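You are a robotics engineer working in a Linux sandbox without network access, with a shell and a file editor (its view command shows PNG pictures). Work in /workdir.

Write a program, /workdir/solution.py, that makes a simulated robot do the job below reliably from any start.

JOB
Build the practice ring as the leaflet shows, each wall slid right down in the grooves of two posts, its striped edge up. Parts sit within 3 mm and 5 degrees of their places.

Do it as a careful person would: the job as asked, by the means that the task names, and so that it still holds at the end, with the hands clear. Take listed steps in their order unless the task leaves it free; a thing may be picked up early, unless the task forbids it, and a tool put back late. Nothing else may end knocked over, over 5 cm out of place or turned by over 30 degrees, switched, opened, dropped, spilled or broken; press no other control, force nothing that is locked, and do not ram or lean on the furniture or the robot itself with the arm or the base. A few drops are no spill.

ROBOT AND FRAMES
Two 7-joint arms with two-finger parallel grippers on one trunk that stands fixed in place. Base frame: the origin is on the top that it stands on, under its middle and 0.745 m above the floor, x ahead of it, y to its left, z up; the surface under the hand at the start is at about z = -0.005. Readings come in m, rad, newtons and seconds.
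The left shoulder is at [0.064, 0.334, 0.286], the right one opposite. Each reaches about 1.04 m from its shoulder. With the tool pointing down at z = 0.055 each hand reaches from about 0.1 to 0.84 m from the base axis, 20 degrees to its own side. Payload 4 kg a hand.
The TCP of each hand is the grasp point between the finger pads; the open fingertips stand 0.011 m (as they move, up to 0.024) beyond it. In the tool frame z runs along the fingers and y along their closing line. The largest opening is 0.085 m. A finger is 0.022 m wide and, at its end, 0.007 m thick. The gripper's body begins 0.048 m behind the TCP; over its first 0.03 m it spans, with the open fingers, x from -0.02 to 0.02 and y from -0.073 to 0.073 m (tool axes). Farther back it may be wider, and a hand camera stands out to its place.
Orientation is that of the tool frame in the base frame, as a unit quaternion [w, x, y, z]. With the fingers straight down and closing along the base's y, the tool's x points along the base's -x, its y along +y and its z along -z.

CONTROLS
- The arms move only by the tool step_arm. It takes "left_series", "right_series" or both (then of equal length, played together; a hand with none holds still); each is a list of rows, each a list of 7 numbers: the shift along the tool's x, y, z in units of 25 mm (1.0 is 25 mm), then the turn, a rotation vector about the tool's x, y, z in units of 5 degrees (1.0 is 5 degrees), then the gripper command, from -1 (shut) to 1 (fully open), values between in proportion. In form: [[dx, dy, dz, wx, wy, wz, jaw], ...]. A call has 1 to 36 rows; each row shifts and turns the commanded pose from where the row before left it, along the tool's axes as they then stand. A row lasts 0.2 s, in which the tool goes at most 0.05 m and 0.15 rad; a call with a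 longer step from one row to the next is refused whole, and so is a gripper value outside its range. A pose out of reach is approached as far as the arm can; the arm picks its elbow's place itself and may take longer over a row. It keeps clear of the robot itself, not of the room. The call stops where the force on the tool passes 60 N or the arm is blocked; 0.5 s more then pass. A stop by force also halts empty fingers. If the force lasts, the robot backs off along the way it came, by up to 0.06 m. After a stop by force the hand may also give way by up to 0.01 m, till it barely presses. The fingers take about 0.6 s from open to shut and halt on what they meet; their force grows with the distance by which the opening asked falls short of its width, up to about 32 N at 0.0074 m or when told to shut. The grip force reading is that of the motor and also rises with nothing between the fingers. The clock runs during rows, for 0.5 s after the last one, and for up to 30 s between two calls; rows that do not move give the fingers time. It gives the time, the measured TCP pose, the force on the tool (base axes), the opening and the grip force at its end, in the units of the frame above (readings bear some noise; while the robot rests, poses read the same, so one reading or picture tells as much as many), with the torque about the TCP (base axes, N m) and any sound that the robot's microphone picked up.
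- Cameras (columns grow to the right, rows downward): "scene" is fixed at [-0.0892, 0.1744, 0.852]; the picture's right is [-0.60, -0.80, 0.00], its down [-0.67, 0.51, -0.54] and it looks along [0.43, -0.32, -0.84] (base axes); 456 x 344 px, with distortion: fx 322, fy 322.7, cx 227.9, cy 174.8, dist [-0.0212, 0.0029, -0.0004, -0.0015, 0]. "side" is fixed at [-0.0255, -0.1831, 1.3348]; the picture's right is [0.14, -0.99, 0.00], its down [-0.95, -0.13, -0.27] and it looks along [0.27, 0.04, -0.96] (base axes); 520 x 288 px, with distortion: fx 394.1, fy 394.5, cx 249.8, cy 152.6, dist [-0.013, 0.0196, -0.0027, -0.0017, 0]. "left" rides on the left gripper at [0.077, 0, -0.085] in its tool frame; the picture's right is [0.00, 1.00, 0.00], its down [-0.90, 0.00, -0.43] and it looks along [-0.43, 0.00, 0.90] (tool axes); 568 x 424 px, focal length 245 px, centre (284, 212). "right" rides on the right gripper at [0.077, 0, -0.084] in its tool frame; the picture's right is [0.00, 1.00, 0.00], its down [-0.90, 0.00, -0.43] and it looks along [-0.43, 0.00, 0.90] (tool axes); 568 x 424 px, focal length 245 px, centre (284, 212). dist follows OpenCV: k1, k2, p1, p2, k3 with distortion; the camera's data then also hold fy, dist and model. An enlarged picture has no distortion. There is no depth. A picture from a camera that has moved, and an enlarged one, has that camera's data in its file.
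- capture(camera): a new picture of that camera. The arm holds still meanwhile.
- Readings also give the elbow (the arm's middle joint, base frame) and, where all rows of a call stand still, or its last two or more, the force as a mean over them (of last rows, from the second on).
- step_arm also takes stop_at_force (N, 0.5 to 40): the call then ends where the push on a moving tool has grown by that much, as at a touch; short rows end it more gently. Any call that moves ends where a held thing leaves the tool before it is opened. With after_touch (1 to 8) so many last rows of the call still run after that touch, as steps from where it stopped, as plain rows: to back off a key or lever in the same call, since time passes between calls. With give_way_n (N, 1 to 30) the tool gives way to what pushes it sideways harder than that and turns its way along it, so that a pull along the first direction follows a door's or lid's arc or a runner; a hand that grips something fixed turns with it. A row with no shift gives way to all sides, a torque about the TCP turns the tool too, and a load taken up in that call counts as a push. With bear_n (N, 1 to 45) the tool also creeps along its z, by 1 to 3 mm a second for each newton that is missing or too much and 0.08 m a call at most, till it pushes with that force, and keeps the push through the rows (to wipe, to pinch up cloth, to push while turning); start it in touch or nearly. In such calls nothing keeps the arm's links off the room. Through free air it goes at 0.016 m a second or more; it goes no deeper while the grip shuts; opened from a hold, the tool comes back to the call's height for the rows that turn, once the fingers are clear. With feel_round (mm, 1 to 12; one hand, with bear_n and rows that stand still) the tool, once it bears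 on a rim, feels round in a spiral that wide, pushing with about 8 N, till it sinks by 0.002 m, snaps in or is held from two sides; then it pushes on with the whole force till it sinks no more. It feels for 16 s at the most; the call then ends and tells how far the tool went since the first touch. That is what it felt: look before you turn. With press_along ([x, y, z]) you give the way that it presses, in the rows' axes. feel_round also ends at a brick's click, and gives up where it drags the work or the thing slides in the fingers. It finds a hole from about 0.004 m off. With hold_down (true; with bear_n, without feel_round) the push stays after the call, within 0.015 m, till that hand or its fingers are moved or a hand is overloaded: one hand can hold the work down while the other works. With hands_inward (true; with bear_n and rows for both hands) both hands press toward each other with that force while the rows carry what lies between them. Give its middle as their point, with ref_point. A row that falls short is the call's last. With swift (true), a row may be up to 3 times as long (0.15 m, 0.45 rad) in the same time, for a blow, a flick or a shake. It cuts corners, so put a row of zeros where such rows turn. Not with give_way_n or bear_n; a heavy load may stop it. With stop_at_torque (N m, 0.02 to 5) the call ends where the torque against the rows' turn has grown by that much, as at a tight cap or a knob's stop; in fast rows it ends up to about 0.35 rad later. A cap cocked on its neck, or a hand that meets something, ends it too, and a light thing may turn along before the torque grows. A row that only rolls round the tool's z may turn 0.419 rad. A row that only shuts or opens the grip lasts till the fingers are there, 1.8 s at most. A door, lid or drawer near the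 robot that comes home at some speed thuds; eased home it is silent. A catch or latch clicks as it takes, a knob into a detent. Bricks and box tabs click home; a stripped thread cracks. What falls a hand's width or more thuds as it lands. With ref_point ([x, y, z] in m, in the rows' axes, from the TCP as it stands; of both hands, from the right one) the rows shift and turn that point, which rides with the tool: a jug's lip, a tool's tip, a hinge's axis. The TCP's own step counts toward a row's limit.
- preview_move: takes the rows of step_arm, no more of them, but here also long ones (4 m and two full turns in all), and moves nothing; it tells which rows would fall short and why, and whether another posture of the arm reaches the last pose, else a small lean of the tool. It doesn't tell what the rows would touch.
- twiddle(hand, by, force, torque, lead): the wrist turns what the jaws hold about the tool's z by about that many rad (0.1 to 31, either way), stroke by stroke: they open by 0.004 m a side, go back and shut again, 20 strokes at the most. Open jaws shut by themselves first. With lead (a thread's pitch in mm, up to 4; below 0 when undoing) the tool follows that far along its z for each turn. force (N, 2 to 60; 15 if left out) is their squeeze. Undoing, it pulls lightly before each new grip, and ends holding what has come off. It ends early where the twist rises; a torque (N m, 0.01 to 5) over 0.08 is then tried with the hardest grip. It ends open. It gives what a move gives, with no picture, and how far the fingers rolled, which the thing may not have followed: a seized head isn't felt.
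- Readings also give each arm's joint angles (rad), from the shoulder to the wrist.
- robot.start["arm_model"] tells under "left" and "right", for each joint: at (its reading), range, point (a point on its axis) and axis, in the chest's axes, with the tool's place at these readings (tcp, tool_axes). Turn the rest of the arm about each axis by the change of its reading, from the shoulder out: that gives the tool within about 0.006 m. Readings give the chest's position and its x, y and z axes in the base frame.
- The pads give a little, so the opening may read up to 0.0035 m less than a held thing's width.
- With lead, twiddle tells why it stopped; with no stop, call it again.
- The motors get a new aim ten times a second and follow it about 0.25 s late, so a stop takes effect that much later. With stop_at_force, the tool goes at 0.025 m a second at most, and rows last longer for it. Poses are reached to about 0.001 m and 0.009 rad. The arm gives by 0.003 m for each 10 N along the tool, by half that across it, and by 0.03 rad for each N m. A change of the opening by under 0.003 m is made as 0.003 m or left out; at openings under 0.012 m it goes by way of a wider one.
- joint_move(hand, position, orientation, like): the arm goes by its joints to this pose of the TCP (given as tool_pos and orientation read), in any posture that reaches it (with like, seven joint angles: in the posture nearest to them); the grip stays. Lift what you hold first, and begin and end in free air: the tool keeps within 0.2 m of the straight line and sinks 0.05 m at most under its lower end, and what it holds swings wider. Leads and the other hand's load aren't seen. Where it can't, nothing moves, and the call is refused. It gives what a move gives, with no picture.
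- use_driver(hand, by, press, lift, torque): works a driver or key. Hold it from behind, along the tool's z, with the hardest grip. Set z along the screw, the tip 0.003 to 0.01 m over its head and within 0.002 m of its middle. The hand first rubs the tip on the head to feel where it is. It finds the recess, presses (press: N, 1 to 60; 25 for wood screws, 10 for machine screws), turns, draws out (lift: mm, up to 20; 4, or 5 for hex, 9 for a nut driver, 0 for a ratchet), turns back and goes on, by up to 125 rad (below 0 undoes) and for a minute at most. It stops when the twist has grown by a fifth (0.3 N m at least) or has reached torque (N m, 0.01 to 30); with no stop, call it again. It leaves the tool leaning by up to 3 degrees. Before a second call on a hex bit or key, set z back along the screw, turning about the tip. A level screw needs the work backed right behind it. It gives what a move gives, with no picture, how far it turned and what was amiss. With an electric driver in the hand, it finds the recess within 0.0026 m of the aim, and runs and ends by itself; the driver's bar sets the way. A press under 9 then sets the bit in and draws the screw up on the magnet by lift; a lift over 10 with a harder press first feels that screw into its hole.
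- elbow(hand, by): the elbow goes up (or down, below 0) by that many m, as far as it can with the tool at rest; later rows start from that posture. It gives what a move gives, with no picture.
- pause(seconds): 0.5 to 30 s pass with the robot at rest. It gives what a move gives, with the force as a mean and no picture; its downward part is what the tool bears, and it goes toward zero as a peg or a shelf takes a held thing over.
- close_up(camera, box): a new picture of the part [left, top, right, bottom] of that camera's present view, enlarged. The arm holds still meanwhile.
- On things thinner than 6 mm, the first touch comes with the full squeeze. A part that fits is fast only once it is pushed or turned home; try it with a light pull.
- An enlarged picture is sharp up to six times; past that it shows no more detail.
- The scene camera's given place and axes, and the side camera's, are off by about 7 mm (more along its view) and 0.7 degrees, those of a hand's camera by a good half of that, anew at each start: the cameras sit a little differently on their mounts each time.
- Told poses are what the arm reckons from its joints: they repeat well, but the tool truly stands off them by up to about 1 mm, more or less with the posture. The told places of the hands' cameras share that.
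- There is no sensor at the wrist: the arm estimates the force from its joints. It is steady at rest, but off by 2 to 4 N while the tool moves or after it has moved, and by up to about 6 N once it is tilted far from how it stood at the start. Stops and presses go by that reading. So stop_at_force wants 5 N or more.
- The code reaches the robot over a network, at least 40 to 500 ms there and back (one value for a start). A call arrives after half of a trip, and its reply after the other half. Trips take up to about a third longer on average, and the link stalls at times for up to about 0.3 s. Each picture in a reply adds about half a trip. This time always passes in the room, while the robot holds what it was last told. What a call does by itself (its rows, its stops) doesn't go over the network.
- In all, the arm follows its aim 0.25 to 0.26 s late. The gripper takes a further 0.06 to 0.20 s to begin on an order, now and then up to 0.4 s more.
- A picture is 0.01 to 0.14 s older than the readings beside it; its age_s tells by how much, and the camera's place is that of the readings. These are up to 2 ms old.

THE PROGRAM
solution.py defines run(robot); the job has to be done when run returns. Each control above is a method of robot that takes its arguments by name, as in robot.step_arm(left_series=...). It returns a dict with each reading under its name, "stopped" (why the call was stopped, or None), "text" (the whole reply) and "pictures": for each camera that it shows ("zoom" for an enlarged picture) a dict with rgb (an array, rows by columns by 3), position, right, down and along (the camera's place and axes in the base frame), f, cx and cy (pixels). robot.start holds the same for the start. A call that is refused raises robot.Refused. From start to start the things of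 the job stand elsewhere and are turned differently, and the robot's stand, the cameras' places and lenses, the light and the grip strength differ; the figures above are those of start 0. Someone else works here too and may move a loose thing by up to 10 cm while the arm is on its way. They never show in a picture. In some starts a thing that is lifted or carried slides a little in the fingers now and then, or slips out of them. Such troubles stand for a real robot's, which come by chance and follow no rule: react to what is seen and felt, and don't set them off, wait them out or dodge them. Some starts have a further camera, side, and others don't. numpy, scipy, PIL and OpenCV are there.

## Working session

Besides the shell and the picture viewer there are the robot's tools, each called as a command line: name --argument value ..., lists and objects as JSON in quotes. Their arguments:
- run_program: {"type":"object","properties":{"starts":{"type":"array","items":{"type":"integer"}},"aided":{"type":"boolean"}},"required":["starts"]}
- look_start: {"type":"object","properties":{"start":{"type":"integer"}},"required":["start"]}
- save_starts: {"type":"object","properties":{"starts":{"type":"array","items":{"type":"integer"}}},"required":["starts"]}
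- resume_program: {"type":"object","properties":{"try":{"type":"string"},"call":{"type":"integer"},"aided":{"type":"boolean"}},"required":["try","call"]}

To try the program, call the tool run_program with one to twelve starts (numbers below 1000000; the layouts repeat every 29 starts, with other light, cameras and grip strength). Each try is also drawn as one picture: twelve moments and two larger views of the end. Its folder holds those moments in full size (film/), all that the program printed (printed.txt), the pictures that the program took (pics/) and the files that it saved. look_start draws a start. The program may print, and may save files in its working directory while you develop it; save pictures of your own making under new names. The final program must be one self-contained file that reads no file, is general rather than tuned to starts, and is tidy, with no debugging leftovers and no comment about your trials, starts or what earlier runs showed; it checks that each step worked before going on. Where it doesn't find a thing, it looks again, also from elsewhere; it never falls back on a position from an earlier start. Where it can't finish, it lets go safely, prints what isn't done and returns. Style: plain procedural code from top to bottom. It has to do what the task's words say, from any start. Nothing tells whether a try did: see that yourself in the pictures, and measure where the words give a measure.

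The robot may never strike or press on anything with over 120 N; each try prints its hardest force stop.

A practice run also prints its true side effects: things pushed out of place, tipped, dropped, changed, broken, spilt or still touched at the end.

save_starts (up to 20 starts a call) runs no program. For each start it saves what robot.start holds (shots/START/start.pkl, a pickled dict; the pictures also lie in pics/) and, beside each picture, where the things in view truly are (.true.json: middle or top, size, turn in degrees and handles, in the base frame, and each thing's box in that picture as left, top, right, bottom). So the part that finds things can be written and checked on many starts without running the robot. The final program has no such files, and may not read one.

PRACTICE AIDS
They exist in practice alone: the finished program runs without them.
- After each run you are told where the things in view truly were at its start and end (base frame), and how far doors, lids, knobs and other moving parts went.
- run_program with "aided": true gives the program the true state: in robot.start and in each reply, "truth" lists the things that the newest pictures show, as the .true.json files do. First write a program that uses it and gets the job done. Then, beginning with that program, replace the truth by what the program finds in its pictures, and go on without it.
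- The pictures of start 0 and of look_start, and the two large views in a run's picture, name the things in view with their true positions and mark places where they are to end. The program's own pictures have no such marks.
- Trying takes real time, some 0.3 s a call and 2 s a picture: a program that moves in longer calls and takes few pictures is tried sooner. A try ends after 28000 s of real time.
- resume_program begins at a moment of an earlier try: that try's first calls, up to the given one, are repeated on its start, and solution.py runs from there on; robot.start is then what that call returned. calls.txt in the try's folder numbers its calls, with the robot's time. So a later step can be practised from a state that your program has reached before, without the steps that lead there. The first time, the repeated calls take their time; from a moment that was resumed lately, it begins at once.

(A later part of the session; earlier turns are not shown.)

```bash
cd /workdir && cat src/70* src/90*
```

```text
# ---------------------------------------------------------------- looking around

def look_at(job, target, distance, hands=None, sight=-UP):
    """Brings a hand's camera over the target, looking about along sight. Returns that hand."""
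    options = []
    for hand in sorted(hands or job["calibrated"]):
        job["opening"][hand] = FULL_OPENING
        points = hand_points(FULL_OPENING)[::3]
        for yaw, pitch, slant in itertools.product(range(0, 360, 30), (-15, 5, 25, 45), (-0.42, -0.05)):
            pose = tool_down((0, 0, 0), yaw * DEG, pitch * DEG)
            line = pose[:3, :3] @ unit([slant, 0, 1])
            pose = raised(job, shift(*target - distance * line - apply(pose, CAMERA_PLACE)) @ pose, points)
            cost = reach_cost(job, hand, pose) + 3 * norm(line - sight) + 0.4 * abs(pitch * DEG)
            if cost < np.inf:
                cost += crowding(job, apply(pose, points))
                cost += 0.1 * norm(to_vector(inv(job["aim"][hand]) @ pose)[3:]) if hand == job["busy"] else 1
                options.append((cost, hand, pose))
    for cost, hand, pose in sorted(options, key=lambda option: option[0])[:6]:
        if cost < 7 and travel(job, hand, pose):
            return hand
    return None


def find_board(job, hand):
    """The board's rough pose from a wide view of this hand, or None."""
    view = look(job, hand)
    return fit_board(view, spot_board(view, table_height(job) + BOARD_THICK), rough=True)


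def set_board(job, board):
    """Notes the board's pose. What sits in it goes along."""
    for part in job["parts"]:
        if part["seated"]:
            part["pose"] = board @ inv(job["board"]) @ part["pose"]
    job["board"] = board


def refit_board(job, hand):
    """Measures the board from where the hand stands. Tells whether it was seen."""
    view = look(job, hand)
    view["open"] *= 1 - silhouette(view, [apply(pose, box_corners(half)) for pose, half, _ in kit_boxes(job)], 0.012)
    board = fit_board(view, job["board"])
    if board is None:
        board = fit_board(view, job["board"], rough=True)
    if board is None:
        board = find_board(job, hand)
    log(job, "board", job_debug["board share"], None if board is None else mmdeg(inv(job["board"]) @ board))  #DBG
    if board is not None:
        set_board(job, board)
    return board is not None


def calibrate(job, hand):
    """Looks at the board from several sides to learn how the camera sits. Returns the views."""
    middle = job["board"][:3, 3]
    outward = middle - SHOULDER[hand]
    views, boards = [], []
    for roll, pitch, distance, aside in ((-130, 0, 0.30, 0), (-65, 20, 0.34, 0.04), (0, 5, 0.42, 0),
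                                         (65, -10, 0.28, -0.04), (130, 12, 0.32, 0)):
        pose = tool_down((0, 0, 0), np.arctan2(outward[1], outward[0]) + np.pi + roll * DEG, pitch * DEG)
        pose[:3, 3] = middle - apply(pose, CAMERA_PLACE + [0, aside, 0] + distance * unit([-0.17, 0, 1]))
        if reach_cost(job, hand, pose) < np.inf and travel(job, hand, pose):
            view = look(job, hand)
            board = fit_board(view, job["board"], rough=True, lean=0.03)
            if board is None:
                board = fit_board(view, spot_board(view, middle[2]), rough=True, lean=0.03)
            if board is not None:
                views.append(view)
                boards.append(board)
    if len(views) < 3:
        return []
    error, board, worst = calibrate_on_board(views, boards)
    log(job, "calibrated", hand, len(views), worst, mmdeg(error), mmdeg(board))  #DBG
    if worst > 8:
        return []
    set_board(job, board)
    job["calibrated"].add(hand)
    job["camera error"][hand] = error
    for view in views:
        view["pose"] = view["told"] @ error
    job["cast"][hand] = colour_cast(views, board)
    for view in views:
        view["hues"] -= job["cast"][hand]
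    return views


def zoom_on(job, hand, part, margin=8):
    """An enlarged picture of the part, with what stands before it masked out."""
    view = look_closely(job, hand, solid_of(part), margin)
    eye = view["pose"][:3, 3]
    nearer = [solid_of(other) for other in job["parts"] if other is not part and other["kind"] in ("post", "wall")
              and norm((other["pose"][:3, 3] - eye)[:2]) < norm((part["pose"][:3, 3] - eye)[:2])]
    if part["kind"] != "wall":
        view["open"] *= 1 - silhouette(view, nearer, 0.004)
    return view


def stands_upright(part):
    return part["pose"][2, 2] > 0.995


def settle(kind, views, pose):
    """Of the poses with the same outline, the one that the part's markings bear out, or None."""
    if kind == "post":
        return orient_post(views, pose)
    if kind == "lid":
        def green(option):
            top = apply(option, HALF[kind][2] * UP)
            return sum(float(sample(colour_mask(view, "green"), pixels(view, [top]))[0]) - 0.4
                       for view in views if unit(view["pose"][:3, 3] - top) @ option[:3, 2] > 0.25)
        return max((pose, pose @ turn(x=np.pi)), key=green)
    if kind == "wall":
        options = [pose, pose @ turn(x=np.pi)][:1 + (len(views) > 2)]
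        return next((option for option in options if any(shows_stripes(view, option) for view in views)), None)
    if pose[2, 2] < 0:
        pose = pose @ turn(x=np.pi)
    return pose @ frame(yaw=np.arctan2(pose[2, 1], pose[2, 0])) if pose[2, 2] < 0.995 else pose


def inspect(job, part):
    """Measures a resting part from close by. Tells whether it is there and is what it seemed."""
    kind, views, hands = part["kind"], [], None
    upright = stands_upright(part)
    sights = [SIGHTS[0], *sorted(SIGHTS[1:], key=lambda sight: -abs(sight @ part["pose"][:3, 1]) * (kind == "wall"))]
    for sight in sights[:3 if upright else 4]:
        hand = look_at(job, part["pose"][:3, 3], 0.26 if kind == "wall" else 0.21, hands, sight)
        if hand is None:
            continue
        hands = [hand]
        views.append(zoom_on(job, hand, part, 20))
        update_map(job, [look(job, hand)])
        if not upright and len(views) < 3:
            continue
        if kind == "wall":
            guesses = [part["pose"] @ shift(x=along * MM) for along in (0, -9, 9, -18, 18, -27, 27)]
        else:
            guesses = [part["pose"] @ frame(yaw=yaw * DEG) for yaw in range(0, 90, 18)]
        if kind == "lid" and not upright:
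            guesses = [settle(kind, views, guess) for guess in guesses]
        slack = resting_slack(part["pose"]) if upright else np.repeat([5 * MM, 0.2], 3)
        pose, share = max((fit_part(views, kind, guess, 6 * MM, slack) for guess in guesses), key=lambda fit: fit[1])
        log(job, "inspect", kind, hand, len(views), share, mmdeg(pose))  #DBG
        pose = settle(kind, views, pose) if share > (0.75 if len(views) == 1 else 0.6) else None
        if pose is not None:
            part["pose"] = pose
            return True
        if share < 0.35:
            break
    return False


def parts_of(job, kind):
    return [part for part in job["parts"] if part["kind"] == kind]


def lacking(job, kind):
    return sum(place["kind"] == kind for place in job["places"]) - sum(part["measured"] for part in parts_of(job, kind))


def note_part(job, kind, pose):
    """Adds a part that may be there, unless one is known at that place."""
    if box_distance([(part["pose"], HALF[kind], 0) for part in parts_of(job, kind)], pose[None, :3, 3]) > 6 * MM:
        job["parts"].append({"kind": kind, "pose": pose, "real": False, "measured": False, "seated": False})
        log(job, "noted", kind, mmdeg(pose))  #DBG


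def note_upright(job, views, kind):
    for pose in spot_walls(job, views) if kind == "wall" else spot_parts(job, views, kind):
        note_part(job, kind, pose)


def inspect_noted(job, kind):
    """Measures the parts that need it and drops those that aren't there."""
    for part in parts_of(job, kind):
        if part["measured"]:
            continue
        if lacking(job, kind) and inspect(job, part):
            part["measured"] = part["real"] = True
            if kind == "wall" and stands_upright(part) and not on_board(job, part["pose"][:3, 3]):
                job["holder"] = [slot for slot in job["holder"] if norm((slot - part["pose"])[:2, 3]) > 0.02] + [part["pose"]]
        else:
            forget(job, part)


def survey(job, spot):
    """Wide views of a spot on the table from several sides."""
    views, hands = [], None
    for sight in SIGHTS:
        hand = look_at(job, np.r_[spot, table_height(job)], 0.38, hands, sight)
        if hand:
            hands = [hand]
            views.append(look(job, hand))
    return views


def gather(job, kind):
    """Searches, further and further out, until all parts of this kind are found and measured."""
    inspect_noted(job, kind)
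    start = job["last seen"].get(kind, job["board"][:2, 3])
    spots = start + ground_grid((-0.44, -0.44), (0.45, 0.45), 0.22, 0).reshape(-1, 3)[:, :2]
    for spot in spots[np.argsort(norm(spots - start, axis=1))]:
        if not lacking(job, kind):
            break
        if spot[0] < -0.05 or clutter_distance(job, np.array([[*spot, 0.2]])) < -0.04:
            continue
        views = survey(job, spot)
        if len(views) < 2:
            continue
        note_upright(job, views, kind)
        update_map(job, views)
        inspect_noted(job, kind)
        if not lacking(job, kind):
            break
        fallen = spot_fallen_walls(job, views, spot) if kind == "wall" else spot_fallen(job, views, kind, spot)
        for pose in fallen[:4 + lacking(job, kind)]:
            log(job, "fallen", kind, job_debug["scores"])  #DBG
            note_part(job, kind, pose)
            inspect_noted(job, kind)
        update_map(job, views)
    return not lacking(job, kind)
# ---------------------------------------------------------------- the job

def new_job(robot):
    """What the program knows about the robot and the table."""
    cells = ground_grid(AREA_LOW, AREA_HIGH, MAP_CELL, 0).shape[:2]
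    job = {"robot": robot, "reading": robot.start, "busy": None, "calibrated": set(), "board": None,
           "parts": [], "holder": [], "places": ring_places(), "failed": [], "last seen": {},
           "clutter": np.full(cells, len(MAP_LEVELS), np.uint8), "looked at": np.zeros(cells, bool)}
    for hand in HANDS:
        picture, tool = robot.start["pictures"][hand], tool_now(job, hand)
        outward = tool[:3, 3] - SHOULDER[hand]
        parked = frame(SHOULDER[hand] * [1, 1, 0], np.arctan2(outward[1], outward[0])) @ tool_down((0.36, 0, 0.7), np.pi, 45 * DEG)
        for name, value in (("aim", tool), ("opening", FULL_OPENING), ("held", None), ("park", parked),
                            ("mount", np.eye(4)), ("camera error", np.eye(4)), ("cast", np.zeros(3, np.float32))):
            job.setdefault(name, {})[hand] = value
        view = make_view(job, hand, picture)
        job["mount"][hand] = inv(tool) @ view["told"]
        job.setdefault("lens", {})[hand] = {"f": view["f"], "centre": view["centre"]}
    update_map(job, [])
    return job


def prepare(job):
    """Finds the board, calibrates the cameras on it and takes stock of the table."""
    for hand in HANDS:
        follow(job, hand, glide(job["aim"][hand], shift(z=max(0, 0.39 - job["aim"][hand][2, 3])) @ job["aim"][hand]))
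        park(job, hand)
    for hand in HANDS:
        if job["board"] is None:
            job["board"] = find_board(job, hand)
    for y in (0, -0.2, 0.2, -0.4, 0.4, -0.6, 0.6):
        if job["board"] is None:
            hand = look_at(job, np.array([0.35, y, ROUGH_TABLE]), 0.52, HANDS)
            job["board"] = find_board(job, hand) if hand else None
    if job["board"] is None:
        return False
    views = []
    for hand in HANDS[::-1] * 2:
        if hand not in job["calibrated"] and norm(job["board"][:2, 3] - SHOULDER[hand][:2]) < 0.62:
            views += calibrate(job, hand)
    if views:
        job["table hues"] = table_hues(job, views)
        for kind in HALF:
            note_upright(job, views, kind)
        update_map(job, views)
    return bool(views)


def build(job):
    """Fills the places in the leaflet's order, then checks them all once more."""
    checks = 0
    for _ in range(40):
        if not all(gather(job, kind) for kind in HALF):
            return
        note_seated(job)
        empty = [place for place in job["places"] if not place["part"]]
        if not empty:
            checks += 1
            if checks > 2 or all(check_ring(job)):
                return
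            continue
        places = [place for place in empty if place["kind"] == empty[0]["kind"]]
        loose = [part for part in parts_of(job, empty[0]["kind"]) if not part["seated"]]
        plan = choose(job, [part for part in loose if not stands_upright(part)], places) or choose(job, loose, places)
        if plan is None:
            log(job, "NO PLAN")  #DBG
            return
        log(job, "PLAN", plan["part"]["kind"], plan["place"]["name"] if plan["place"] else "None pass", plan["hand"], plan["cost"], mmdeg(plan["part"]["pose"]), mmdeg(plan["grip"]["pose"]).round())  #DBG
        carry_out(job, plan, places)


def run(robot):
    calls = [0]  #DBG
    robot = Counted(robot, calls)  #DBG
    job = new_job(robot)
    job["calls"] = calls  #DBG
    try:
        if prepare(job):
            build(job)
    except robot.Refused as refusal:
        print("The robot refused a call:", refusal)
    finally:  #DBG
        save_debug(job)  #DBG
    for hand in HANDS:
        put_down(job, hand)
    if job["busy"]:
        park(job, job["busy"])
    missing = [place["name"] for place in job["places"] if not place["part"]]
    print("Not in place: " + ", ".join(missing) if missing else "The ring is built.")
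    save_debug(job)  #DBG
```

```bash
cd /workdir && cat src/80* h2.py
```

```text
# ---------------------------------------------------------------- handling the parts

#DBG<
def wrench(job, hand):
    return np.r_[job["reading"][hand + "_wrist_force"], job["reading"][hand + "_moment"]]
#DBG>


def sight_part(job, hand, part):
    """Measures a part that keeps still from where the hand stands. Tells whether it was seen."""
    if hand not in job["calibrated"]:
        return False
    view = zoom_on(job, hand, part, 14)
    slack = np.repeat([1.5 * MM, 0.005], 3) if holders(job, part) else resting_slack(part["pose"])
    pose, share = fit_part([view], part["kind"], part["pose"], 3 * MM, slack)
    log(job, "sight", part["kind"], share, mmdeg(inv(part["pose"]) @ pose))  #DBG
    if share < 0.55:
        return False
    part["pose"] = pose
    if job["held"][hand]:
        part["in hand"] = inv(view["tool"]) @ pose
    return True


def lift(job, hand, back=0.0):
    """Takes the hand back along its fingers, then up until it and what it holds are clear of the kit."""
    start = job["aim"][hand]
    away = start @ shift(z=-back)
    return follow(job, hand, glide(start, away, 0.012) + glide(away, raised(job, away, carried_points(job, hand)), 0.012), rest=1)


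def let_go(job, hand, back=BACK_OFF):
    part = job["held"][hand]
    if part:
        job["held"][hand], part["measured"] = None, False
        set_opening(job, hand, gape(part["width"]))
        lift(job, hand, back)


def measure_held(job, hand):
    """Looks whether the part has slid since it was gripped. Tells whether its place is known."""
    part = job["held"][hand]
    if part["kind"] == "wall" or hand not in job["calibrated"]:
        return True
    view = look_closely(job, hand, np.vstack([solid_of(part), solid_of(part) - 0.02 * UP]), 10)
    view["open"][:] = 1
    seen = fit_held(view, part["kind"], part.get("seen in hand", part["in hand"]), "seen in hand" in part)
    log(job, "held", *job_debug.pop("held", [None]))  #DBG
    part.setdefault("seen in hand", part["in hand"] if seen is None else seen)
    if seen is None:
        return False
    slide = seen @ inv(part["seen in hand"])
    corners = apply(part["in hand"], box_corners(HALF[part["kind"]]))
    if norm(apply(slide, corners) - corners, axis=1).max() > 1.2 * MM:
        part["in hand"], part["seen in hand"] = slide @ part["in hand"], seen
        part["pose"] = view["tool"] @ part["in hand"]
    return True


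def reach_for(job, hand, tool):
    """Moves the open fingers round a part. Tells whether they got there without touching."""
    before = tool @ shift(z=-BACK_OFF)
    way = glide(job["aim"][hand], before, 0.01) + glide(before, tool, 0.01)
    return can_follow(job, hand, way) and follow(job, hand, way, rest=2, stop_at_force=9)


def close_on(job, hand, width):
    """Shuts the fingers. Tells whether they hold something of this width, and opens them if not."""
    set_opening(job, hand, 0)
    log(job, "gripped", opening_now(job, hand), width, wrench(job, hand))  #DBG
    if abs(opening_now(job, hand) - width) < 2.4 * MM + 0.02 * width:
        return True
    set_opening(job, hand, gape(width))
    return False


def note_held(job, plan):
    """Notes that the hand holds the part, and measures how."""
    hand, part = plan["hand"], plan["part"]
    job["held"][hand], part["width"], part["in hand"] = part, plan["grip"]["width"], inv(plan["grip"]["pose"])
    part["pose"] = tool_now(job, hand) @ part["in hand"]
    part.pop("seen in hand", None)
    sight_part(job, hand, part)
    measure_held(job, hand)


def pick(job, plan):
    """Grips the part, if it is still where it was seen, and lifts it. Tells whether that worked."""
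    hand, part, grip = plan["hand"], plan["part"], plan["grip"]
    job["opening"][hand] = gape(grip["width"])
    tool = part["pose"] @ grip["pose"]
    if travel(job, hand, raised(job, tool @ shift(z=-BACK_OFF), carried_points(job, hand))):
        part["measured"] = False
        if sight_part(job, hand, part):
            tool, part["came from"] = part["pose"] @ grip["pose"], part["pose"]
            if (reach_for(job, hand, tool) and sight_part(job, hand, part)
                    and norm((part["pose"] @ grip["pose"] - tool)[:3, 3]) < 3 * MM and close_on(job, hand, grip["width"])):
                note_held(job, plan)
                return lift(job, hand) and measure_held(job, hand)
            lift(job, hand, BACK_OFF)
    job["failed"].append((hand, tool))
    return False


def hand_over(job, giver, places):
    """Passes the held part to the other hand. Returns the plan for that hand, or None."""
    part = job["held"][giver]
    for _ in range(3):
        plan, in_hand = plan_hand_over(job, giver, places), part["in hand"]
        if plan: log(job, "PLAN pass", plan["place"] and plan["place"]["name"], plan["hand"], plan["cost"], mmdeg(plan["meeting"]))  #DBG
        if not (plan and travel(job, giver, plan["meeting"] @ inv(in_hand)) and measure_held(job, giver)):
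            return None
        if part["in hand"] is in_hand:
            break
    taker, grip = plan["hand"], plan["grip"]
    job["opening"][taker] = gape(grip["width"])
    taken = travel(job, taker, part["pose"] @ grip["pose"] @ shift(z=-0.08))
    if taken:
        sight_part(job, taker, part)
        taken = (reach_for(job, taker, part["pose"] @ grip["pose"]) and not has_slipped(job, giver)
                 and close_on(job, taker, grip["width"]))
        if not taken:
            lift(job, taker, 0.08)
    if taken:
        let_go(job, giver, 0.08)
        note_held(job, plan)
    park(job, giver if taken else taker)
    job["busy"] = taker if taken else giver
    return plan if taken and not has_slipped(job, taker) else None


def bring(job, hand, pose, step, stop_at_force=None):
    """Moves the held part straight toward a pose in the board's frame.

    Returns how far above that pose it ends, which is infinite if it has slipped out.
    """
    part = job["held"][hand]
    if part:
        goal = job["board"] @ pose @ inv(part["in hand"])
        follow(job, hand, glide(job["aim"][hand], goal, step), rest=2, stop_at_force=stop_at_force)
        log(job, "bring", (pose[:3, 3] * 1000).round(1), "off", mmdeg(inv(job["board"] @ pose) @ part["pose"]), wrench(job, hand))  #DBG
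    return (part["pose"] - job["board"] @ pose)[2, 3] if job["held"][hand] else np.inf


def feed_in(job, plan):
    """Lines the held part up by sight and lowers it by feel. Tells whether it went home."""
    hand, part, place, goal = plan["hand"], plan["part"], plan["place"], plan["goal"]
    entry = place["entry"]
    over = shift(z=entry + 0.028) @ goal
    if not travel(job, hand, job["board"] @ over @ inv(part["in hand"])):
        return False
    for aside in np.array([(0, 0), (0, 0), (0, 0.9), (0, -0.9), (1, 0), (-1, 0), (0, 1.8), (0, -1.8), (2, 0), (-2, 0)]) * MM:
        if not (job["held"][hand] and measure_held(job, hand)):
            return False
        refit_board(job, hand)
        aim = goal @ shift(*aside)
        if not entry:
            return bring(job, hand, shift(z=-MM) @ aim, 1.5 * MM, 7) < 8 * MM
        if (bring(job, hand, shift(z=entry + 3 * MM) @ aim, 3 * MM, 7) < 1.6 * MM
                and bring(job, hand, shift(z=entry - 3.5 * MM) @ aim, 1.2 * MM, 7) < 1.6 * MM):
            if place["let go"]:
                return True
            left = bring(job, hand, shift(z=-2 * MM) @ aim, 2.5 * MM, 10)
            if left < min(0.5 * entry, 0.026):
                return True
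        bring(job, hand, over, 8 * MM)
    return False


def put_down(job, hand):
    """Sets down what the hand still holds, on a free spot if it gets there."""
    part = job["held"][hand]
    if not part:
        return
    rests = [job["board"] @ place["pose"] @ frame(yaw=spin)
             for place in free_places(job, part, rest_places(job, part["kind"])) for spin in (0, np.pi)]
    tools = [pose @ inv(part["in hand"]) for pose in rests + [part["came from"]]]
    known = {}
    for tool in sorted(tools, key=lambda tool: hold_cost(job, hand, tool, part["width"], part, known))[:4]:
        if not job["held"][hand] or travel(job, hand, shift(z=0.04) @ tool):
            break
    if job["held"][hand]:
        fall = solid_of(part)[:, 2].min() - table_height(job)
        follow(job, hand, glide(job["aim"][hand], shift(z=-fall) @ job["aim"][hand], 1.5 * MM), stop_at_force=7)
        let_go(job, hand)


def misfit(job, hand, place):
    """The pose of the part at this place, seen from where the hand stands, against its proper one."""
    part = place["part"]
    refit_board(job, hand)
    part["pose"] = proper = job["board"] @ place["pose"]
    view = zoom_on(job, hand, part, 20)
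    slack = {"lid": (1, 1, 3, 80, 80, 30), "tyre": (0.5, 0.5, 3, 10, 10, 0), "post": (0.5, 0.5, 3, 2, 2, 30),
             "wall": (0.5, 0.01, 3, 0.1, 30, 0.1)}[part["kind"]]
    fits = [fit_part([view], part["kind"], shift(z=high * MM) @ proper, 3 * MM, np.array(slack) / 1000) for high in (0, 3, 6, 10)]
    pose, share = fits[0] if fits[0][1] > 0.6 else max(fits, key=lambda fit: fit[1])
    log(job, "misfit", place["name"], share, mmdeg(inv(proper) @ pose))  #DBG
    return inv(proper) @ pose if share > 0.4 else None


def press_home(job, hand, place, off):
    """Presses with the fingertips on the side of the part that stands highest."""
    half = HALF[place["kind"]]
    spot = np.r_[half[:2] * np.clip(20 * off[2, :2], -0.6, 0.6) * (place["kind"] in ("lid", "wall")), half[2]]
    opening = job["opening"][hand] = 0.016 if place["kind"] == "tyre" else 0
    tools = [job["board"] @ place["pose"] @ tool_down(spot, k * np.pi / 2) @ shift(z=-fingertip(opening)) for k in range(4)]
    tool = min(tools, key=lambda tool: hold_cost(job, hand, shift(z=0.006) @ tool, opening, place["part"], {}))
    if travel(job, hand, shift(z=0.03) @ tool):
        follow(job, hand, glide(job["aim"][hand], shift(z=-3 * MM) @ tool, 1.5 * MM), stop_at_force=12)
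        lift(job, hand)


def is_home(off):
    return off is not None and norm(off[:3, 3]) < 1.8 * MM and norm(to_vector(off)[3:]) < 3.5 * DEG


def check_place(job, hand, place):
    """Makes sure that the part sits right, pressing it home if need be. Else it counts as loose."""
    part, proper = place["part"], job["board"] @ place["pose"]
    part["seated"] = part["measured"] = True
    part["pose"] = proper
    if part["kind"] != "wall" and is_home(misfit(job, hand, place)):
        return True
    outward = unit((proper - job["board"])[:3, 3] * [1, 1, 0])
    for slant in (0.7, -0.7, 0.5):
        hand = look_at(job, proper[:3, 3], 0.25, [hand], unit(slant * outward - UP)) or hand
        off = misfit(job, hand, place)
        if is_home(off):
            return True
        if off is not None and slant != 0.5:
            press_home(job, hand, place, off)
    place["part"], part["seated"], part["measured"] = None, False, False
    return False


def check_ring(job):
    """Looks the finished ring over. Tells for each place whether its part sits right."""
    hand = look_at(job, job["board"][:3, 3], 0.26) or job["busy"]
    doubtful = [place for place in job["places"] if not is_home(misfit(job, hand, place))]
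    return [check_place(job, hand, place) for place in doubtful]


def carry_out(job, plan, places):
    if not pick(job, plan):
        plan = None
    for _ in range(2):
        if plan and not plan["place"]:
            plan = hand_over(job, plan["hand"], places)
    if plan and plan["place"]:
        hand, place = plan["hand"], plan["place"]
        if feed_in(job, plan):
            let_go(job, hand)
            if place["name"]:
                place["part"] = plan["part"]
                check_place(job, hand, place)
        elif job["held"][hand]:
            job["failed"].append((hand, plan["tool"]))
    for hand in HANDS:
        put_down(job, hand)


def note_seated(job):
    """Counts a loose part that is found sitting in a place of its own kind as placed."""
    for place in job["places"]:
        for part in parts_of(job, place["kind"]):
            off = inv(job["board"] @ place["pose"]) @ part["pose"]
            spin = wrap(yaw_of(off), SAME_TURN[part["kind"]] * DEG) * (part["kind"] != "tyre") - yaw_of(off)
            if not place["part"] and not part["seated"] and is_home(off @ frame(yaw=spin)):
                place["part"], part["seated"] = part, True
                log(job, "DROP adopted", place["name"])  #DBG

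# ---- test harness: opens the fingers at a random point of some carries
_swing, _find_way, _has = swing, find_way, has_slipped
HARNESS = {"left": None, "count": {}, "rng": None}

def find_way(job, hand, goal):
    way, part = _find_way(job, hand, goal), job["held"][hand]
    HARNESS["left"] = None
    if way and part:
        HARNESS["rng"] = HARNESS["rng"] or np.random.default_rng(int(job["robot"].start["pictures"]["left"]["rgb"].sum()) + SEED)
        n, p = DROPS.get(part["kind"], (0, 0))
        if HARNESS["count"].get(part["kind"], 0) < n and HARNESS["rng"].random() < p and goal[2, 3] < 0.2 and part["came from"][2, 2] > 0.99:
            HARNESS["left"] = HARNESS["rng"].uniform(0, len(way) - 1)
    return way

def swing(job, hand, pose, joints):
    part = job["held"][hand]
    if part and HARNESS["left"] is not None:
        if HARNESS["left"] < 1:
            rest = glide(job["aim"][hand], pose, 0.01)
            follow(job, hand, rest[:int(HARNESS["left"] * len(rest))])
            HARNESS["left"] = None
            HARNESS["count"][part["kind"]] = HARNESS["count"].get(part["kind"], 0) + 1
            set_opening(job, hand, part["width"] + 0.008); set_opening(job, hand, 0)
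            import pickle
            pickle.dump({k: v for k, v in job.items() if k not in ("robot", "room")}, open("drop%d.pkl" % job["calls"][0], "wb"))
            return False
        HARNESS["left"] -= 1
    return _swing(job, hand, pose, joints)
```

```bash
cd /workdir && awk '$1>=330 && $1<=600' runs/015_start0/log.txt | cut -c1-190
```

```text
 331  493.1 sight post 1.000 [-0.06 0.08 0.23 -0.02 -0.01 0.1]
 332  494.6 gripped 0.020 0.020 [-0.4 -0.4 0 0.04 0.06 0.12]
 333  494.6 sight post 1.000 [-0.16 -0.16 -0.36 0.17 0.05 -0.05]
 334  494.6 held 0.860 [0.57 -0.07 -0.67 0.1 0.39 -0.04]
 336  497.7 held 0.890 [0.24 0.04 -0.24 0.01 0.3 0.01]
 341  505.4 held 0.910 [0.39 0.03 -0.5 -0.03 0.49 0.01]
 343  505.4 board 0.082 None
 344  511.5 bring [-100 -100 40] off [0.66 0.27 0.17 -0.01 0.1 -0.1] [-0.2 -0.2 -0.1 -0.02 0.08 0.1]
 345  513.7 bring [-100 -100 33.5] off [0.43 -0.04 -0.83 -0.01 0.1 -0.1] [-0.7 -0.2 -0.6 0.01 0.05 0.02]
 346  515.9 bring [-100 -100 21] off [0.45 0.04 1.27 0.05 0.01 -0.1] [-2.1 -0.9 5 -0.13 0 0.13]
 349  519.4 board 1.000 [0.4 -0.02 -0.16 -0.05 0.14 -0.13]
 350  519.4 misfit post 1 0.836 [0.01 -0.84 0.15 0.07 0.02 -0.13]
 350  519.4 PLAN post post 3 left 0.773 [218.1 38.17 33.2 -0 0 -147.9] [0 1 27 121 121 -13]
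 361  536.6 sight post 1.000 [-0.15 0.58 0.03 -0.01 -0.01 0.01]
 364  540.4 sight post 1.000 [-0.03 -0.07 -0.09 -0.01 -0.01 -0.03]
 365  541.9 gripped 0.020 0.020 [-1.3 -1 2.1 0.14 -0.36 -0.16]
 366  541.9 sight post 1.000 [-0.01 -0.07 -0.29 -0.01 -0.16 -0.07]
 367  541.9 held 0.950 [0.05 -0.35 -0.25 0.37 0.12 0.07]
 369  544.9 held 0.910 [-0.02 -0.06 -0.03 0.2 0.04 0.07]
 375  554.8 held 0.940 [-0.02 -0 0 0.19 0.08 0.08]
 377  554.8 board 0.660 [0.15 0.31 0.5 0.07 -0.08 90.18]
 379  571.8 bring [100 100 40] off [0.79 0.29 -0.07 0.37 0.11 0.09] [-3.8 0.1 1.5 0.14 -0.54 -0.07]
 380  573.8 short left the force on the tool changed by as much as was asked [0.99 -0.7 3.41 -0.09 -0.37 0.11]
 380  573.8 bring [100 100 33.5] off [0.66 -0.1 3.53 0.37 0.11 0.09] [-4.4 -1.4 2.3 0.17 -0.68 -0.06]
 381  575.6 bring [100 100 65] off [-0.24 -0.18 -0.05 -0.07 -0.08 -0.05] [-2.3 -0.8 2.2 0.03 -0.29 -0.09]
 382  575.6 held 0.880 [-0.11 -0.02 0.01 0.09 -0.01 0.13]
 384  575.6 board 0.923 [0.39 -0.28 -0.41 0.16 -0.18 -90.05]
 386  594.1 bring [100 100 40] off [0.04 -0.17 -0.67 0.28 -0.41 0.48] [-3.3 0.4 2.2 -0.11 -0.51 -0.09]
 387  596.3 bring [100 100 33.5] off [-0.13 -0.22 -0.67 0.26 -0.52 0.49] [-4.1 -0.9 0.9 0.16 -0.59 0.02]
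 388  598.5 bring [100 100 21] off [0.13 -0.21 2.13 0.28 -0.41 0.48] [-4.6 0.3 3.7 -0.06 -0.55 0.27]
 391  601.8 board 1.000 [-0.27 -0.1 -0.23 -0.12 0.07 0.07]
 392  601.8 misfit post 3 0.805 [0.04 0.24 0.66 0.01 0.03 0.84]
 392  601.8 PLAN post post 4 right 1.614 [41.26 92.81 33.52 -0 0 52.87] [1 -0 27 -179 0 19]
 403  620.9 sight post 1.000 [0.45 0.46 -0.24 0.03 0.01 -0.18]
 406  624.7 sight post 1.000 [-0.04 -0.35 0.14 0.01 0.01 0.15]
 407  626.2 gripped 0.020 0.020 [-1.5 0.5 0.4 -0.05 -0.07 0.23]
 408  626.2 sight post 1.000 [-0.43 -0.04 0.02 -0.1 -0.02 -0.03]
 409  626.2 held 0.880 [-0.18 0.03 -0.12 -0.08 -0.16 -0.08]
 411  629.2 held 0.810 [0.08 -0.01 0.11 -0.02 -0.22 -0.08]
 417  642.6 held 0.850 [0.2 -0.08 0.08 0.23 -0.03 0.05]
 419  642.6 board 0.083 None
 420  647.6 bring [-100 100 40] off [0.03 -0.16 0.14 0.09 0.16 0.19] [0.6 -0.6 -1 0.11 0.21 0.28]
 421  649.8 bring [-100 100 33.5] off [0.47 -0.06 0.74 0.05 -0.07 0.19] [-0.5 -1.2 -1.1 0.1 0.16 0.19]
 422  651.7 bring [-100 100 21] off [0.13 0.34 2.24 0.09 0.16 0.19] [-0.7 -1.3 3.4 0.02 0.31 0.11]
 425  655.3 board 1.000 [0.23 -0.75 0.26 -0.19 -0.15 -0.07]
 426  655.3 misfit post 4 0.797 [0.26 0.12 0.74 -0.02 -0.01 0.1]
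 426  655.3 PLAN wall wall 1 right 0.247 [463.4 -264.3 35.89 0.02 0.01 1.47] [12 -0 25 180 -0 0]
 434  686.2 sight wall 1.000 [-0.56 0.11 0.92 -0 0.01 -0.05]
 437  689.9 sight wall 1.000 [-0.24 0.18 0.17 0 -0 -0.06]
 438  691.4 gripped 0.004 0.004 [-1 -0.8 -0.4 0.06 0.07 0.18]
 439  691.4 sight wall 1.000 [0.43 0.08 0.53 -0 -0.02 0.04]
 446  702.6 board 0.935 [-0.37 0.49 -0.02 0.04 0.05 0.02]
 447  707.4 bring [0 -100 91] off [0.23 -0.77 -0.1 -0.11 -0.18 -0.07] [-1.3 0.2 0.1 -0.14 0.06 0.17]
 448  709.5 bring [0 -100 84.5] off [0.31 -0.44 -0.3 -0.11 -0.18 -0.07] [-1.1 0.5 1 -0.06 -0.1 0.15]
 449  715.3 bring [0 -100 26] off [-0.57 -0.21 2.1 -0.11 -0.18 -0.07] [-1.7 -0.7 3.1 -0.28 -0.2 0.08]
 456  728.2 board 1.000 [-0.26 0.18 -0.17 0.03 0.12 -0.09]
 457  728.2 misfit wall 1 0.891 [-0.64 0 0.36 0 -0.06 -0]
 457  728.2 PLAN wall wall 2 right 0.274 [464.8 -335.8 36.11 0.02 -0 1.45] [12 -0 25 180 -0 0]
 461  743.4 sight wall 1.000 [-0.59 -0.01 0.97 0 0.01 -0.02]
 464  747.1 sight wall 1.000 [0.42 0.1 0.27 -0 -0 0.01]
 465  748.6 gripped 0.004 0.004 [0.2 -0.9 -0.3 0.1 0.05 0.18]
 466  748.6 sight wall 1.000 [0.72 0.09 0.99 -0 -0.03 -0.01]
 471  756.5 LOST wall [0.439 -0.266 0.129]
 476  760.5 inspect wall right 1 1.000 [464.7 -371.9 36.45 0.03 0.01 1.43]
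 482  766.8 inspect wall right 2 0.954 [465.3 -372 36.1 0.01 0.04 1.41]
 487  772.3 inspect wall right 1 1.000 [463.1 -300.1 36.78 0.02 0.02 1.42]
 492  777.4 inspect wall right 2 0.957 [463.2 -300.2 36.66 0 0.04 1.4]
 514  808.1 noted wall [768 196 36.01 0 0 67.5]
 523  831.0 short right the force on the tool passed its limit at 120 N (the readings are from after the stop) [-23.54 6.26 42.03 -0.41 3.48 4.3]
 524  832.8 short right None [-10.11 4.19 18.17 -1.04 -3.34 -0.8]
 542  865.1 short left the force on the tool passed its limit at 60 N (the readings are from after the stop) [-36.84 -5.71 45.51 -0.16 -0.18 0.68]
 543  866.8 short left None [11.06 1.26 -5.15 -0.59 1.13 0.5]
 550  879.1 short left None [-17.26 -3.19 21.82 1.55 -1.6 1.99]
 551  881.0 short left None [14.19 -3.18 -23.59 -1.58 1.42 -1.88]
 565  907.4 short right the arm was blocked (hand on something outside) [-14.25 11.29 37.99 -1.73 4.4 0.89]
 580  934.8 short left the force on the tool passed its limit at 68 N (the readings are from after the stop) [-101.1 -15.27 83.54 3.45 -1.5 5.15]
 589  950.0 short left the force on the tool passed its limit at 76 N (the readings are from after the stop) [-42.27 1.3 54.3 -0.4 1.42 1.57]
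 589  950.0 fallen wall [0.67, 0.58, 0.55, 0.93, 0.93, 0.83]
 589  950.0 noted wall [437.3 -265.1 50.44 1.46 0.36 8.95]
 590  956.4 short left None [11.44 -1.92 -6.79 -0.45 0.36 0.81]
 600  973.2 inspect wall left 1 0.957 [438.3 -265.1 50.68 1.46 0.36 9]
```

```bash
cd /workdir && cat src/50* 
```

```text
# ---------------------------------------------------------------- finding the parts

def table_height(job):
    return ROUGH_TABLE if job["board"] is None else job["board"][2, 3] - BOARD_THICK


def on_board(job, points):
    return np.abs(apply(inv(job["board"]), points)[..., :2]).max(axis=-1) < BOARD_HALF


def redness(view):
    return view["hues"][..., 0] - 0.5 * np.clip(view["hues"][..., 1], 0.1, 0.7)


def colour_mask(view, name):
    """How well each pixel has the named colour, from 0 to 1."""
    red, yellow, light = np.moveaxis(view["hues"], -1, 0)
    if name == "red":
        return ramp(redness(view), 0.3, 0.5)
    if name == "green":
        return ramp(-red, 0.12, 0.22) * ramp(yellow, 0.02, 0.12)
    if name == "blue":
        return ramp(-red, 0.03, 0.1) * ramp(-yellow, -0.05, 0.03)
    if name == "yellow":
        return ramp(yellow, 0.42, 0.52) * ramp(-red, -0.36, -0.28) * ramp(light, 3.9, 4.3)
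    if name == "lid":
        black = ramp(-light, -4.0, -3.7) * ramp(-yellow, -0.3, -0.22) * ramp(-red, -0.3, -0.2)
        return np.max([colour_mask(view, "green"), colour_mask(view, "blue"), black], axis=0)
    if name == "stripes":
        near = np.ones((7, 7), np.uint8)
        both = [ramp(yellow, 0.46, 0.58) * ramp(-red, -0.36, -0.28) * ramp(light - cv2.erode(light, near), 0.2, 0.4),
                ramp(cv2.dilate(light, near) - light, 0.5, 0.75)]
        return ramp(np.min([cv2.GaussianBlur(mask, (0, 0), 2.5) for mask in both], axis=0), 0.02, 0.2)
    if name == "white":
        return ramp(-abs(yellow - 0.1), -0.12, -0.06) * ramp(-abs(red - 0.06), -0.14, -0.07) * ramp(light, 4.2, 5.1)
    return ramp(-light, -4.35, -4.0)


def plan_view(views, grid, name):
    """The colour's share at each grid point over the views that see it, and how many do."""
    total, count = 0, 0
    for view in views:
        both = sample(np.dstack([colour_mask(view, name) * view["open"], view["open"]]), pixels(view, grid))
        total, count = total + both[..., 0], count + both[..., 1]
    return total / np.maximum(count, 1), count


def ring_mean(plan, cell, inner, outer):
    steps = np.arange(-int(outer / cell), int(outer / cell) + 1) * cell
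    radius = np.hypot(*np.meshgrid(steps, steps))
    ring = ((radius >= inner) & (radius <= outer)).astype(np.float32)
    return cv2.filter2D(plan, -1, ring / ring.sum())


def peaks(score, grid, least, apart):
    """Rows and columns of the best scores, best first."""
    score, found = score.copy(), []
    while score.max() > least and len(found) < 8:
        found.append(np.unravel_index(score.argmax(), score.shape))
        score[norm(grid[..., :2] - grid[found[-1]][:2], axis=-1) < apart] = 0
    return found


def spot_parts(job, views, kind, low=AREA_LOW, high=AREA_HIGH):
    """Rough poses of the lids, tyres or standing posts that the views agree on, best first."""
    cell = 0.003 if kind == "post" else 0.002
    grid = ground_grid(low, high, cell, table_height(job) + HALF[kind][2])
    grid[..., 2] += BOARD_THICK * on_board(job, grid)
    top = grid + HALF[kind][2] * UP
    if kind == "lid":
        (green, count), (blue, _) = plan_view(views, top, "green"), plan_view(views, top, "blue")
        score = np.minimum(ring_mean(green, cell, 0, 0.009), ring_mean(blue, cell, 0.015, 0.019))
        score -= ring_mean(blue, cell, 0.031, 0.035)
    elif kind == "tyre":
        (yellow, count), (dark, _) = plan_view(views, top, "yellow"), plan_view(views, top, "dark")
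        score = np.minimum(ring_mean(yellow, cell, 0.008, 0.014), 0.2 + ring_mean(dark, cell, 0, 0.004))
        score -= ring_mean(yellow, cell, 0.025, 0.029)
    else:
        levels = [plan_view(views, grid + height * UP, "red") for height in np.linspace(-0.03, 0.035, 5)]
        count = np.min([level[1] for level in levels], axis=0)
        score = np.min([ring_mean(level[0], cell, 0, 0.009) for level in levels], axis=0)
        score -= 0.5 * np.min([ring_mean(level[0], cell, 0.018, 0.024) for level in levels], axis=0)
    job_debug["scores"] = [round(float(score[at]), 2) for at in peaks(score * (count > 1.5), grid, 0.3, 0.02)]  #DBG
    return [frame(grid[at]) for at in peaks(score * (count > 1.5), grid, 0.55, 0.02)]


def spot_walls(job, views, low=AREA_LOW, high=AREA_HIGH):
    """Rough poses of the walls that stand in the holder, found by their bright top edges."""
    cell = 0.002
    grid = ground_grid(low, high, cell, table_height(job) + HOLDER_FLOOR + 2 * HALF["wall"][2])
    white, count = plan_view(views, grid, "white")
    white = cv2.morphologyEx(white, cv2.MORPH_TOPHAT, np.ones((7, 7), np.uint8))
    patch = ground_grid((-0.11, -0.11), (0.111, 0.111), cell, 0)
    score, yaws = np.zeros_like(white), np.zeros_like(white)
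    for yaw in np.arange(0, 180, 1.5) * DEG:
        along, across = np.moveaxis(abs(apply(frame(yaw=-yaw), patch))[..., :2], -1, 0)
        strip = ramp(-across, -0.003, -0.001) * np.where(along < HALF["wall"][0], 1.0, -1.0 * (along < 0.108))
        flanks = (abs(across - 0.008) < 0.002) & (along < HALF["wall"][0])
        match = cv2.filter2D(white, -1, strip / strip[strip > 0].sum() - flanks / flanks.sum())
        yaws[match > score] = yaw
        score = np.maximum(score, match)
    walls = []
    job_debug["scores"] = []  #DBG
    while score.max() > 0.25 and len(walls) < 4:
        job_debug["scores"].append(round(float(score.max()), 2))  #DBG
        at = np.unravel_index(score.argmax(), score.shape)
        walls.append(frame(grid[at] - HALF["wall"][2] * UP, float(yaws[at])))
        score[np.all(abs(apply(inv(walls[-1]), grid))[..., :2] < (0.19, 0.02), axis=-1)] = 0
    job_debug["scores"].append(round(float(score.max()), 2))  #DBG
    return walls


def anneal(places, turns, rate, least):
    """Jiggles many poses toward a better rating. Returns the distinct good ones, best first."""
    chance, scores = np.random.default_rng(0), rate(places, turns)
    for step in np.geomspace(1, 0.06, 160):
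        tried_places = places + step * chance.normal(0, 0.008, places.shape)
        tried_turns = Rotation.from_rotvec(step * chance.normal(0, 0.5, places.shape) * chance.random((len(places), 1))).as_matrix() @ turns
        tried = rate(tried_places, tried_turns)
        better = tried > scores
        places[better], turns[better], scores[better] = tried_places[better], tried_turns[better], tried[better]
        keep = np.argsort(-scores)[:max(300, int(0.99 * len(scores)))]
        places, turns, scores = places[keep], turns[keep], scores[keep]
    found = []
    job_debug["scores"] = []  #DBG
    for place, spin, score in zip(places, turns, scores):
        if score > least and all(norm(place - pose[:3, 3]) > 0.018 for pose in found):
            found.append(frame(place))
            found[-1][:3, :3] = spin
            job_debug["scores"].append(round(float(score), 2))  #DBG
    return found


def spot_fallen(job, views, kind, around):
    """Rough poses of parts that lie anyhow, best first.

    They are sought in the space that has the part's colour in all the views.
    """
    cell, low = 0.003, np.r_[around - 0.2, table_height(job)]
    grid = low + cell * np.moveaxis(np.indices((134, 134, 34)), 0, -1)
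    share, count = plan_view(views, grid, {"post": "red", "tyre": "yellow", "lid": "lid"}[kind])
    space = ramp(share, 0.6, 0.95) * (count > 1.5)
    for pose, half, _ in floor_boxes(job) + kit_boxes(job):
        space[np.all(abs(apply(inv(pose), grid)) < half, axis=-1)] = 0
    if np.sum(space > 0.6) < 20:
        return []
    inner = box_points(0, HALF[kind] - 2.5 * MM, 0.01)
    if kind == "tyre":
        inner[:, :2] = unit(inner[:, :2]) * (HALF[kind][0] - 2.5 * MM)
    points = np.vstack([inner, inner * (HALF[kind] + 7 * MM) / (HALF[kind] - 2.5 * MM)])
    weights, smooth = np.repeat([1, -0.6], len(inner)) / len(inner), 0.6 * space + 0.4 * gaussian_filter(space, 1.5)

    def rate(places, turns):
        where = (turns @ points.T + (places - low)[..., None]) / cell
        return map_coordinates(smooth, np.moveaxis(where, 1, 0), order=1) @ weights

    chance = np.random.default_rng(0)
    return anneal(chance.choice(grid[space > 0.6], 1200), Rotation.from_quat(chance.normal(size=(1200, 4))).as_matrix(), rate, 0.42)


def spot_fallen_walls(job, views, around):
    """Rough poses of walls that lie anyhow, best first, found by their striped bands."""
    band = box_corners((BAND_HALF, 0.002, (BAND_HIGH - BAND_LOW) / 2), (BAND_HIGH + BAND_LOW) / 2 * UP)
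    known = [apply(part["pose"], band) for part in parts_of(job, "wall")]
    masks = [colour_mask(view, "stripes") * view["open"] * (1 - silhouette(view, known, 0.012)) for view in views]
    chance, pairs = np.random.default_rng(0), np.zeros((0, 2, 3))
    for view, mask in zip(views, masks):
        if np.sum(mask > 0.4) > 20:
            spots = chance.choice(np.argwhere(mask > 0.4)[:, ::-1], (1500, 2))
            rays = np.dstack([(spots - view["centre"]) / view["f"], np.ones((1500, 2))]) @ view["pose"][:3, :3].T
            heights = table_height(job) + chance.uniform(0, 0.08, (1500, 1, 1))
            pairs = np.vstack([pairs, view["pose"][:3, 3] + rays * (heights - view["pose"][2, 3]) / rays[..., 2:]])
    pairs = pairs[np.all(norm(pairs[..., :2] - around, axis=-1) < 0.27, axis=1)]
    if len(pairs) < 20:
        return []
    steps = np.r_[np.linspace(-0.08, 0.08, 20), -0.098, 0.098]
    weights = np.r_[np.ones(20), -1, -1] / 20 / len(views)

    def rate(places, turns):
        points = places[:, None] + steps[:, None] * turns[:, None, :, 0]
        outside = np.maximum(abs(points[..., 2] - table_height(job) - 0.045).max(axis=1) - 0.045, 0)
        return sum(sample(mask, pixels(view, points)) for view, mask in zip(views, masks)) @ weights - 5 * outside - 0.1 * turns[:, 2, 0] ** 2

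    turns = np.array([frame(yaw=np.arctan2(y, x))[:3, :3] for x, y, _ in pairs[:, 1] - pairs[:, 0]])
    found = []
    for line in anneal(pairs.mean(axis=1), turns, rate, 0.1)[:3]:
        guesses = [line @ turn(x=roll * DEG) @ shift(z=-(BAND_HIGH + BAND_LOW) / 2) for roll in range(0, 360, 20)]
        found += [fit_part(views, "wall", guess, 6 * MM, np.repeat([5 * MM, 0.2], 3)) for guess in guesses]
    job_debug["scores"] = job_debug["scores"][:3] + [round(float(fit[1]), 2) for fit in sorted(found, key=lambda fit: -fit[1])[:3]]  #DBG
    return [pose for pose, share in sorted(found, key=lambda fit: -fit[1])[:2] if share > 0.45]


# ---------------------------------------------------------------- what stands in the way

def solid_of(part):
    return apply(part["pose"], box_corners(HALF[part["kind"]]))


def holders(job, part):
    return [hand for hand in HANDS if job["held"][hand] is part]


def table_hues(job, views):
    """The table's hues, taken from a band around the board."""
    ring = ground_grid((-0.2, -0.2), (0.2, 0.2), 0.01, -BOARD_THICK).reshape(-1, 3)
    ring = apply(job["board"], ring[np.abs(ring[:, :2]).max(axis=1) > 0.14])
    return np.median(np.vstack([sample(view["hues"], pixels(view, ring))[sample(view["open"], pixels(view, ring)) > 0.99]
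                                for view in views]), axis=0)


def update_map(job, views):
    """Clears the space through which the views see the table or the kit. The rest is clutter."""
    grid = ground_grid(AREA_LOW, AREA_HIGH, MAP_CELL, table_height(job))
    known = [solid_of(part) for part in job["parts"]]
    known += [apply(pose, box_corners(half)) for pose, half, _ in floor_boxes(job)[1:] + kit_boxes(job, job["parts"])]
    for view in views:
        off = view["hues"] - job["table hues"]
        table = (abs(off[..., 0] - 0.03) < 0.09) & (abs(off[..., 1] - 0.06) < 0.125)
        table = cv2.morphologyEx(table.astype(np.uint8), cv2.MORPH_OPEN, np.ones((3, 3), np.uint8))
        _, labels, stats, _ = cv2.connectedComponentsWithStats(table)
        table = (table > 0) & (stats[labels, cv2.CC_STAT_AREA] > 500)
        clear = np.maximum(table, silhouette(view, known, 0.012)) * view["open"]
        job["looked at"] |= sample(view["open"], pixels(view, grid)) > 0.5
        for level, height in enumerate(MAP_LEVELS):
            unsure = job["clutter"] > level
            through = sample(clear, pixels(view, grid[unsure] + height * UP)) > 0.5
            job["clutter"][unsure] = np.where(through, level, job["clutter"][unsure])
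    clutter = cv2.morphologyEx(job["clutter"] * job["looked at"], cv2.MORPH_OPEN, np.ones((3, 3), np.uint8))
    # The room's walls may stand anywhere outside the outline of the bare table and the robot.
    bare = cv2.morphologyEx((job["clutter"] == 0).astype(np.uint8), cv2.MORPH_OPEN, np.ones((9, 9), np.uint8))
    if bare.any():
        _, labels, stats, _ = cv2.connectedComponentsWithStats(bare)
        table = np.argwhere(labels == 1 + stats[1:, cv2.CC_STAT_AREA].argmax())
        robot = (box_corners((0.2, 0.5, 0))[:, :2] - AREA_LOW) / MAP_CELL
        outline = cv2.convexHull(np.vstack([table, robot])[:, ::-1].astype(np.int32))
        clutter[cv2.fillConvexPoly(np.zeros_like(bare), outline, 1) == 0] = len(MAP_LEVELS) + 1
    job_debug["clutter"] = clutter  #DBG
    job["room"] = np.array([cv2.distanceTransform((clutter <= level).astype(np.uint8), cv2.DIST_L2, 5)
                            - cv2.distanceTransform((clutter > level).astype(np.uint8), cv2.DIST_L2, 5)
                            for level in range(len(MAP_LEVELS) + 1)]).clip(-99, 99) * MAP_CELL


def floor_boxes(job):
    """The table and the board as boxes: (pose, half size, rounding)."""
    boxes = [(shift(z=table_height(job) - 1), (3, 3, 1), 0)]
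    if job["board"] is not None:
        boxes.append((job["board"] @ shift(z=-BOARD_THICK / 2), (BOARD_HALF, BOARD_HALF, BOARD_THICK / 2), 0))
    return boxes


def hand_boxes(tool, opening):
    """The fingers, the camera and the wrist."""
    boxes = [(tool @ frame(middle), half, 0) for middle, half in finger_boxes(opening) + [CAMERA_BOX]]
    return boxes + [(tool @ shift(z=-0.22), (0.02, 0.02, 0.112), 0.03)]


def kit_boxes(job, skip=()):
    """The peg, the holder, the parts and any hand that holds one."""
    if job["board"] is None:
        return []
    boxes = [(job["board"] @ shift(*PEG, PEG_HEIGHT / 2), (0.005, 0.005, PEG_HEIGHT / 2), 0)]
    for slot in job["holder"]:
        boxes.append((slot @ shift(z=-0.034), (0.06, 0.021, 0.006), 0))
        boxes += [(slot @ shift(x, 0, -0.021), (0.009, 0.011, 0.007), 0) for x in (-0.045, 0.045)]
    for part in job["parts"]:
        if not any(part is other for other in skip):
            boxes.append((part["pose"], HALF[part["kind"]], 0))
            for hand in holders(job, part):
                boxes += hand_boxes(job["aim"][hand], part["width"])
    return boxes


def robot_boxes():
    """The arms' feet and the mast between them."""
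    boxes = [(shift(z=0.02), (0, 0, 0.03), 0.055), (shift(-0.02, 0, 0.098), (0.09, 0.027, 0.014), 0),
             (shift(-0.095, 0, 0.45) @ turn(y=-15.5 * DEG), (0, 0, 0.36), 0.024)]
    for x, y, z in SHOULDER.values():
        boxes += [(shift(x, y), (0.055, 0.055, 0.008), 0), (shift(x, y, 0.1), (0, 0, 0.12), 0.048),
                  (shift(x, y, z), (0, 0, 0.02), 0.072)]
    return boxes


def box_distance(boxes, points):
    """The least distance from the points to the boxes, below zero inside one."""
    least, middle = 1.0, points.mean(axis=0)
    spread = norm(points - middle, axis=1).max()
    for pose, half, rounding in boxes:
        if norm(np.maximum(abs((middle - pose[:3, 3]) @ pose[:3, :3]) - half, 0)) - rounding - spread < min(least, 0.04):
            beyond = abs((points - pose[:3, 3]) @ pose[:3, :3]) - half
            least = min(least, np.min(norm(np.maximum(beyond, 0), axis=1) + np.minimum(beyond.max(axis=1), 0)) - rounding)
    return least


def clutter_distance(job, points):
    """The least level distance from the points to the mapped clutter."""
    level = np.searchsorted(MAP_LEVELS[1:], points[:, 2] - table_height(job))
    level[points[:, 2] - table_height(job) > MAP_LEVELS[-1]] = len(MAP_LEVELS)
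    cells = np.clip(((points[:, :2] - AREA_LOW) / MAP_CELL).round().astype(int), 0, np.array(job["clutter"].shape) - 1)
    return job["room"][level, cells[:, 0], cells[:, 1]].min()
```

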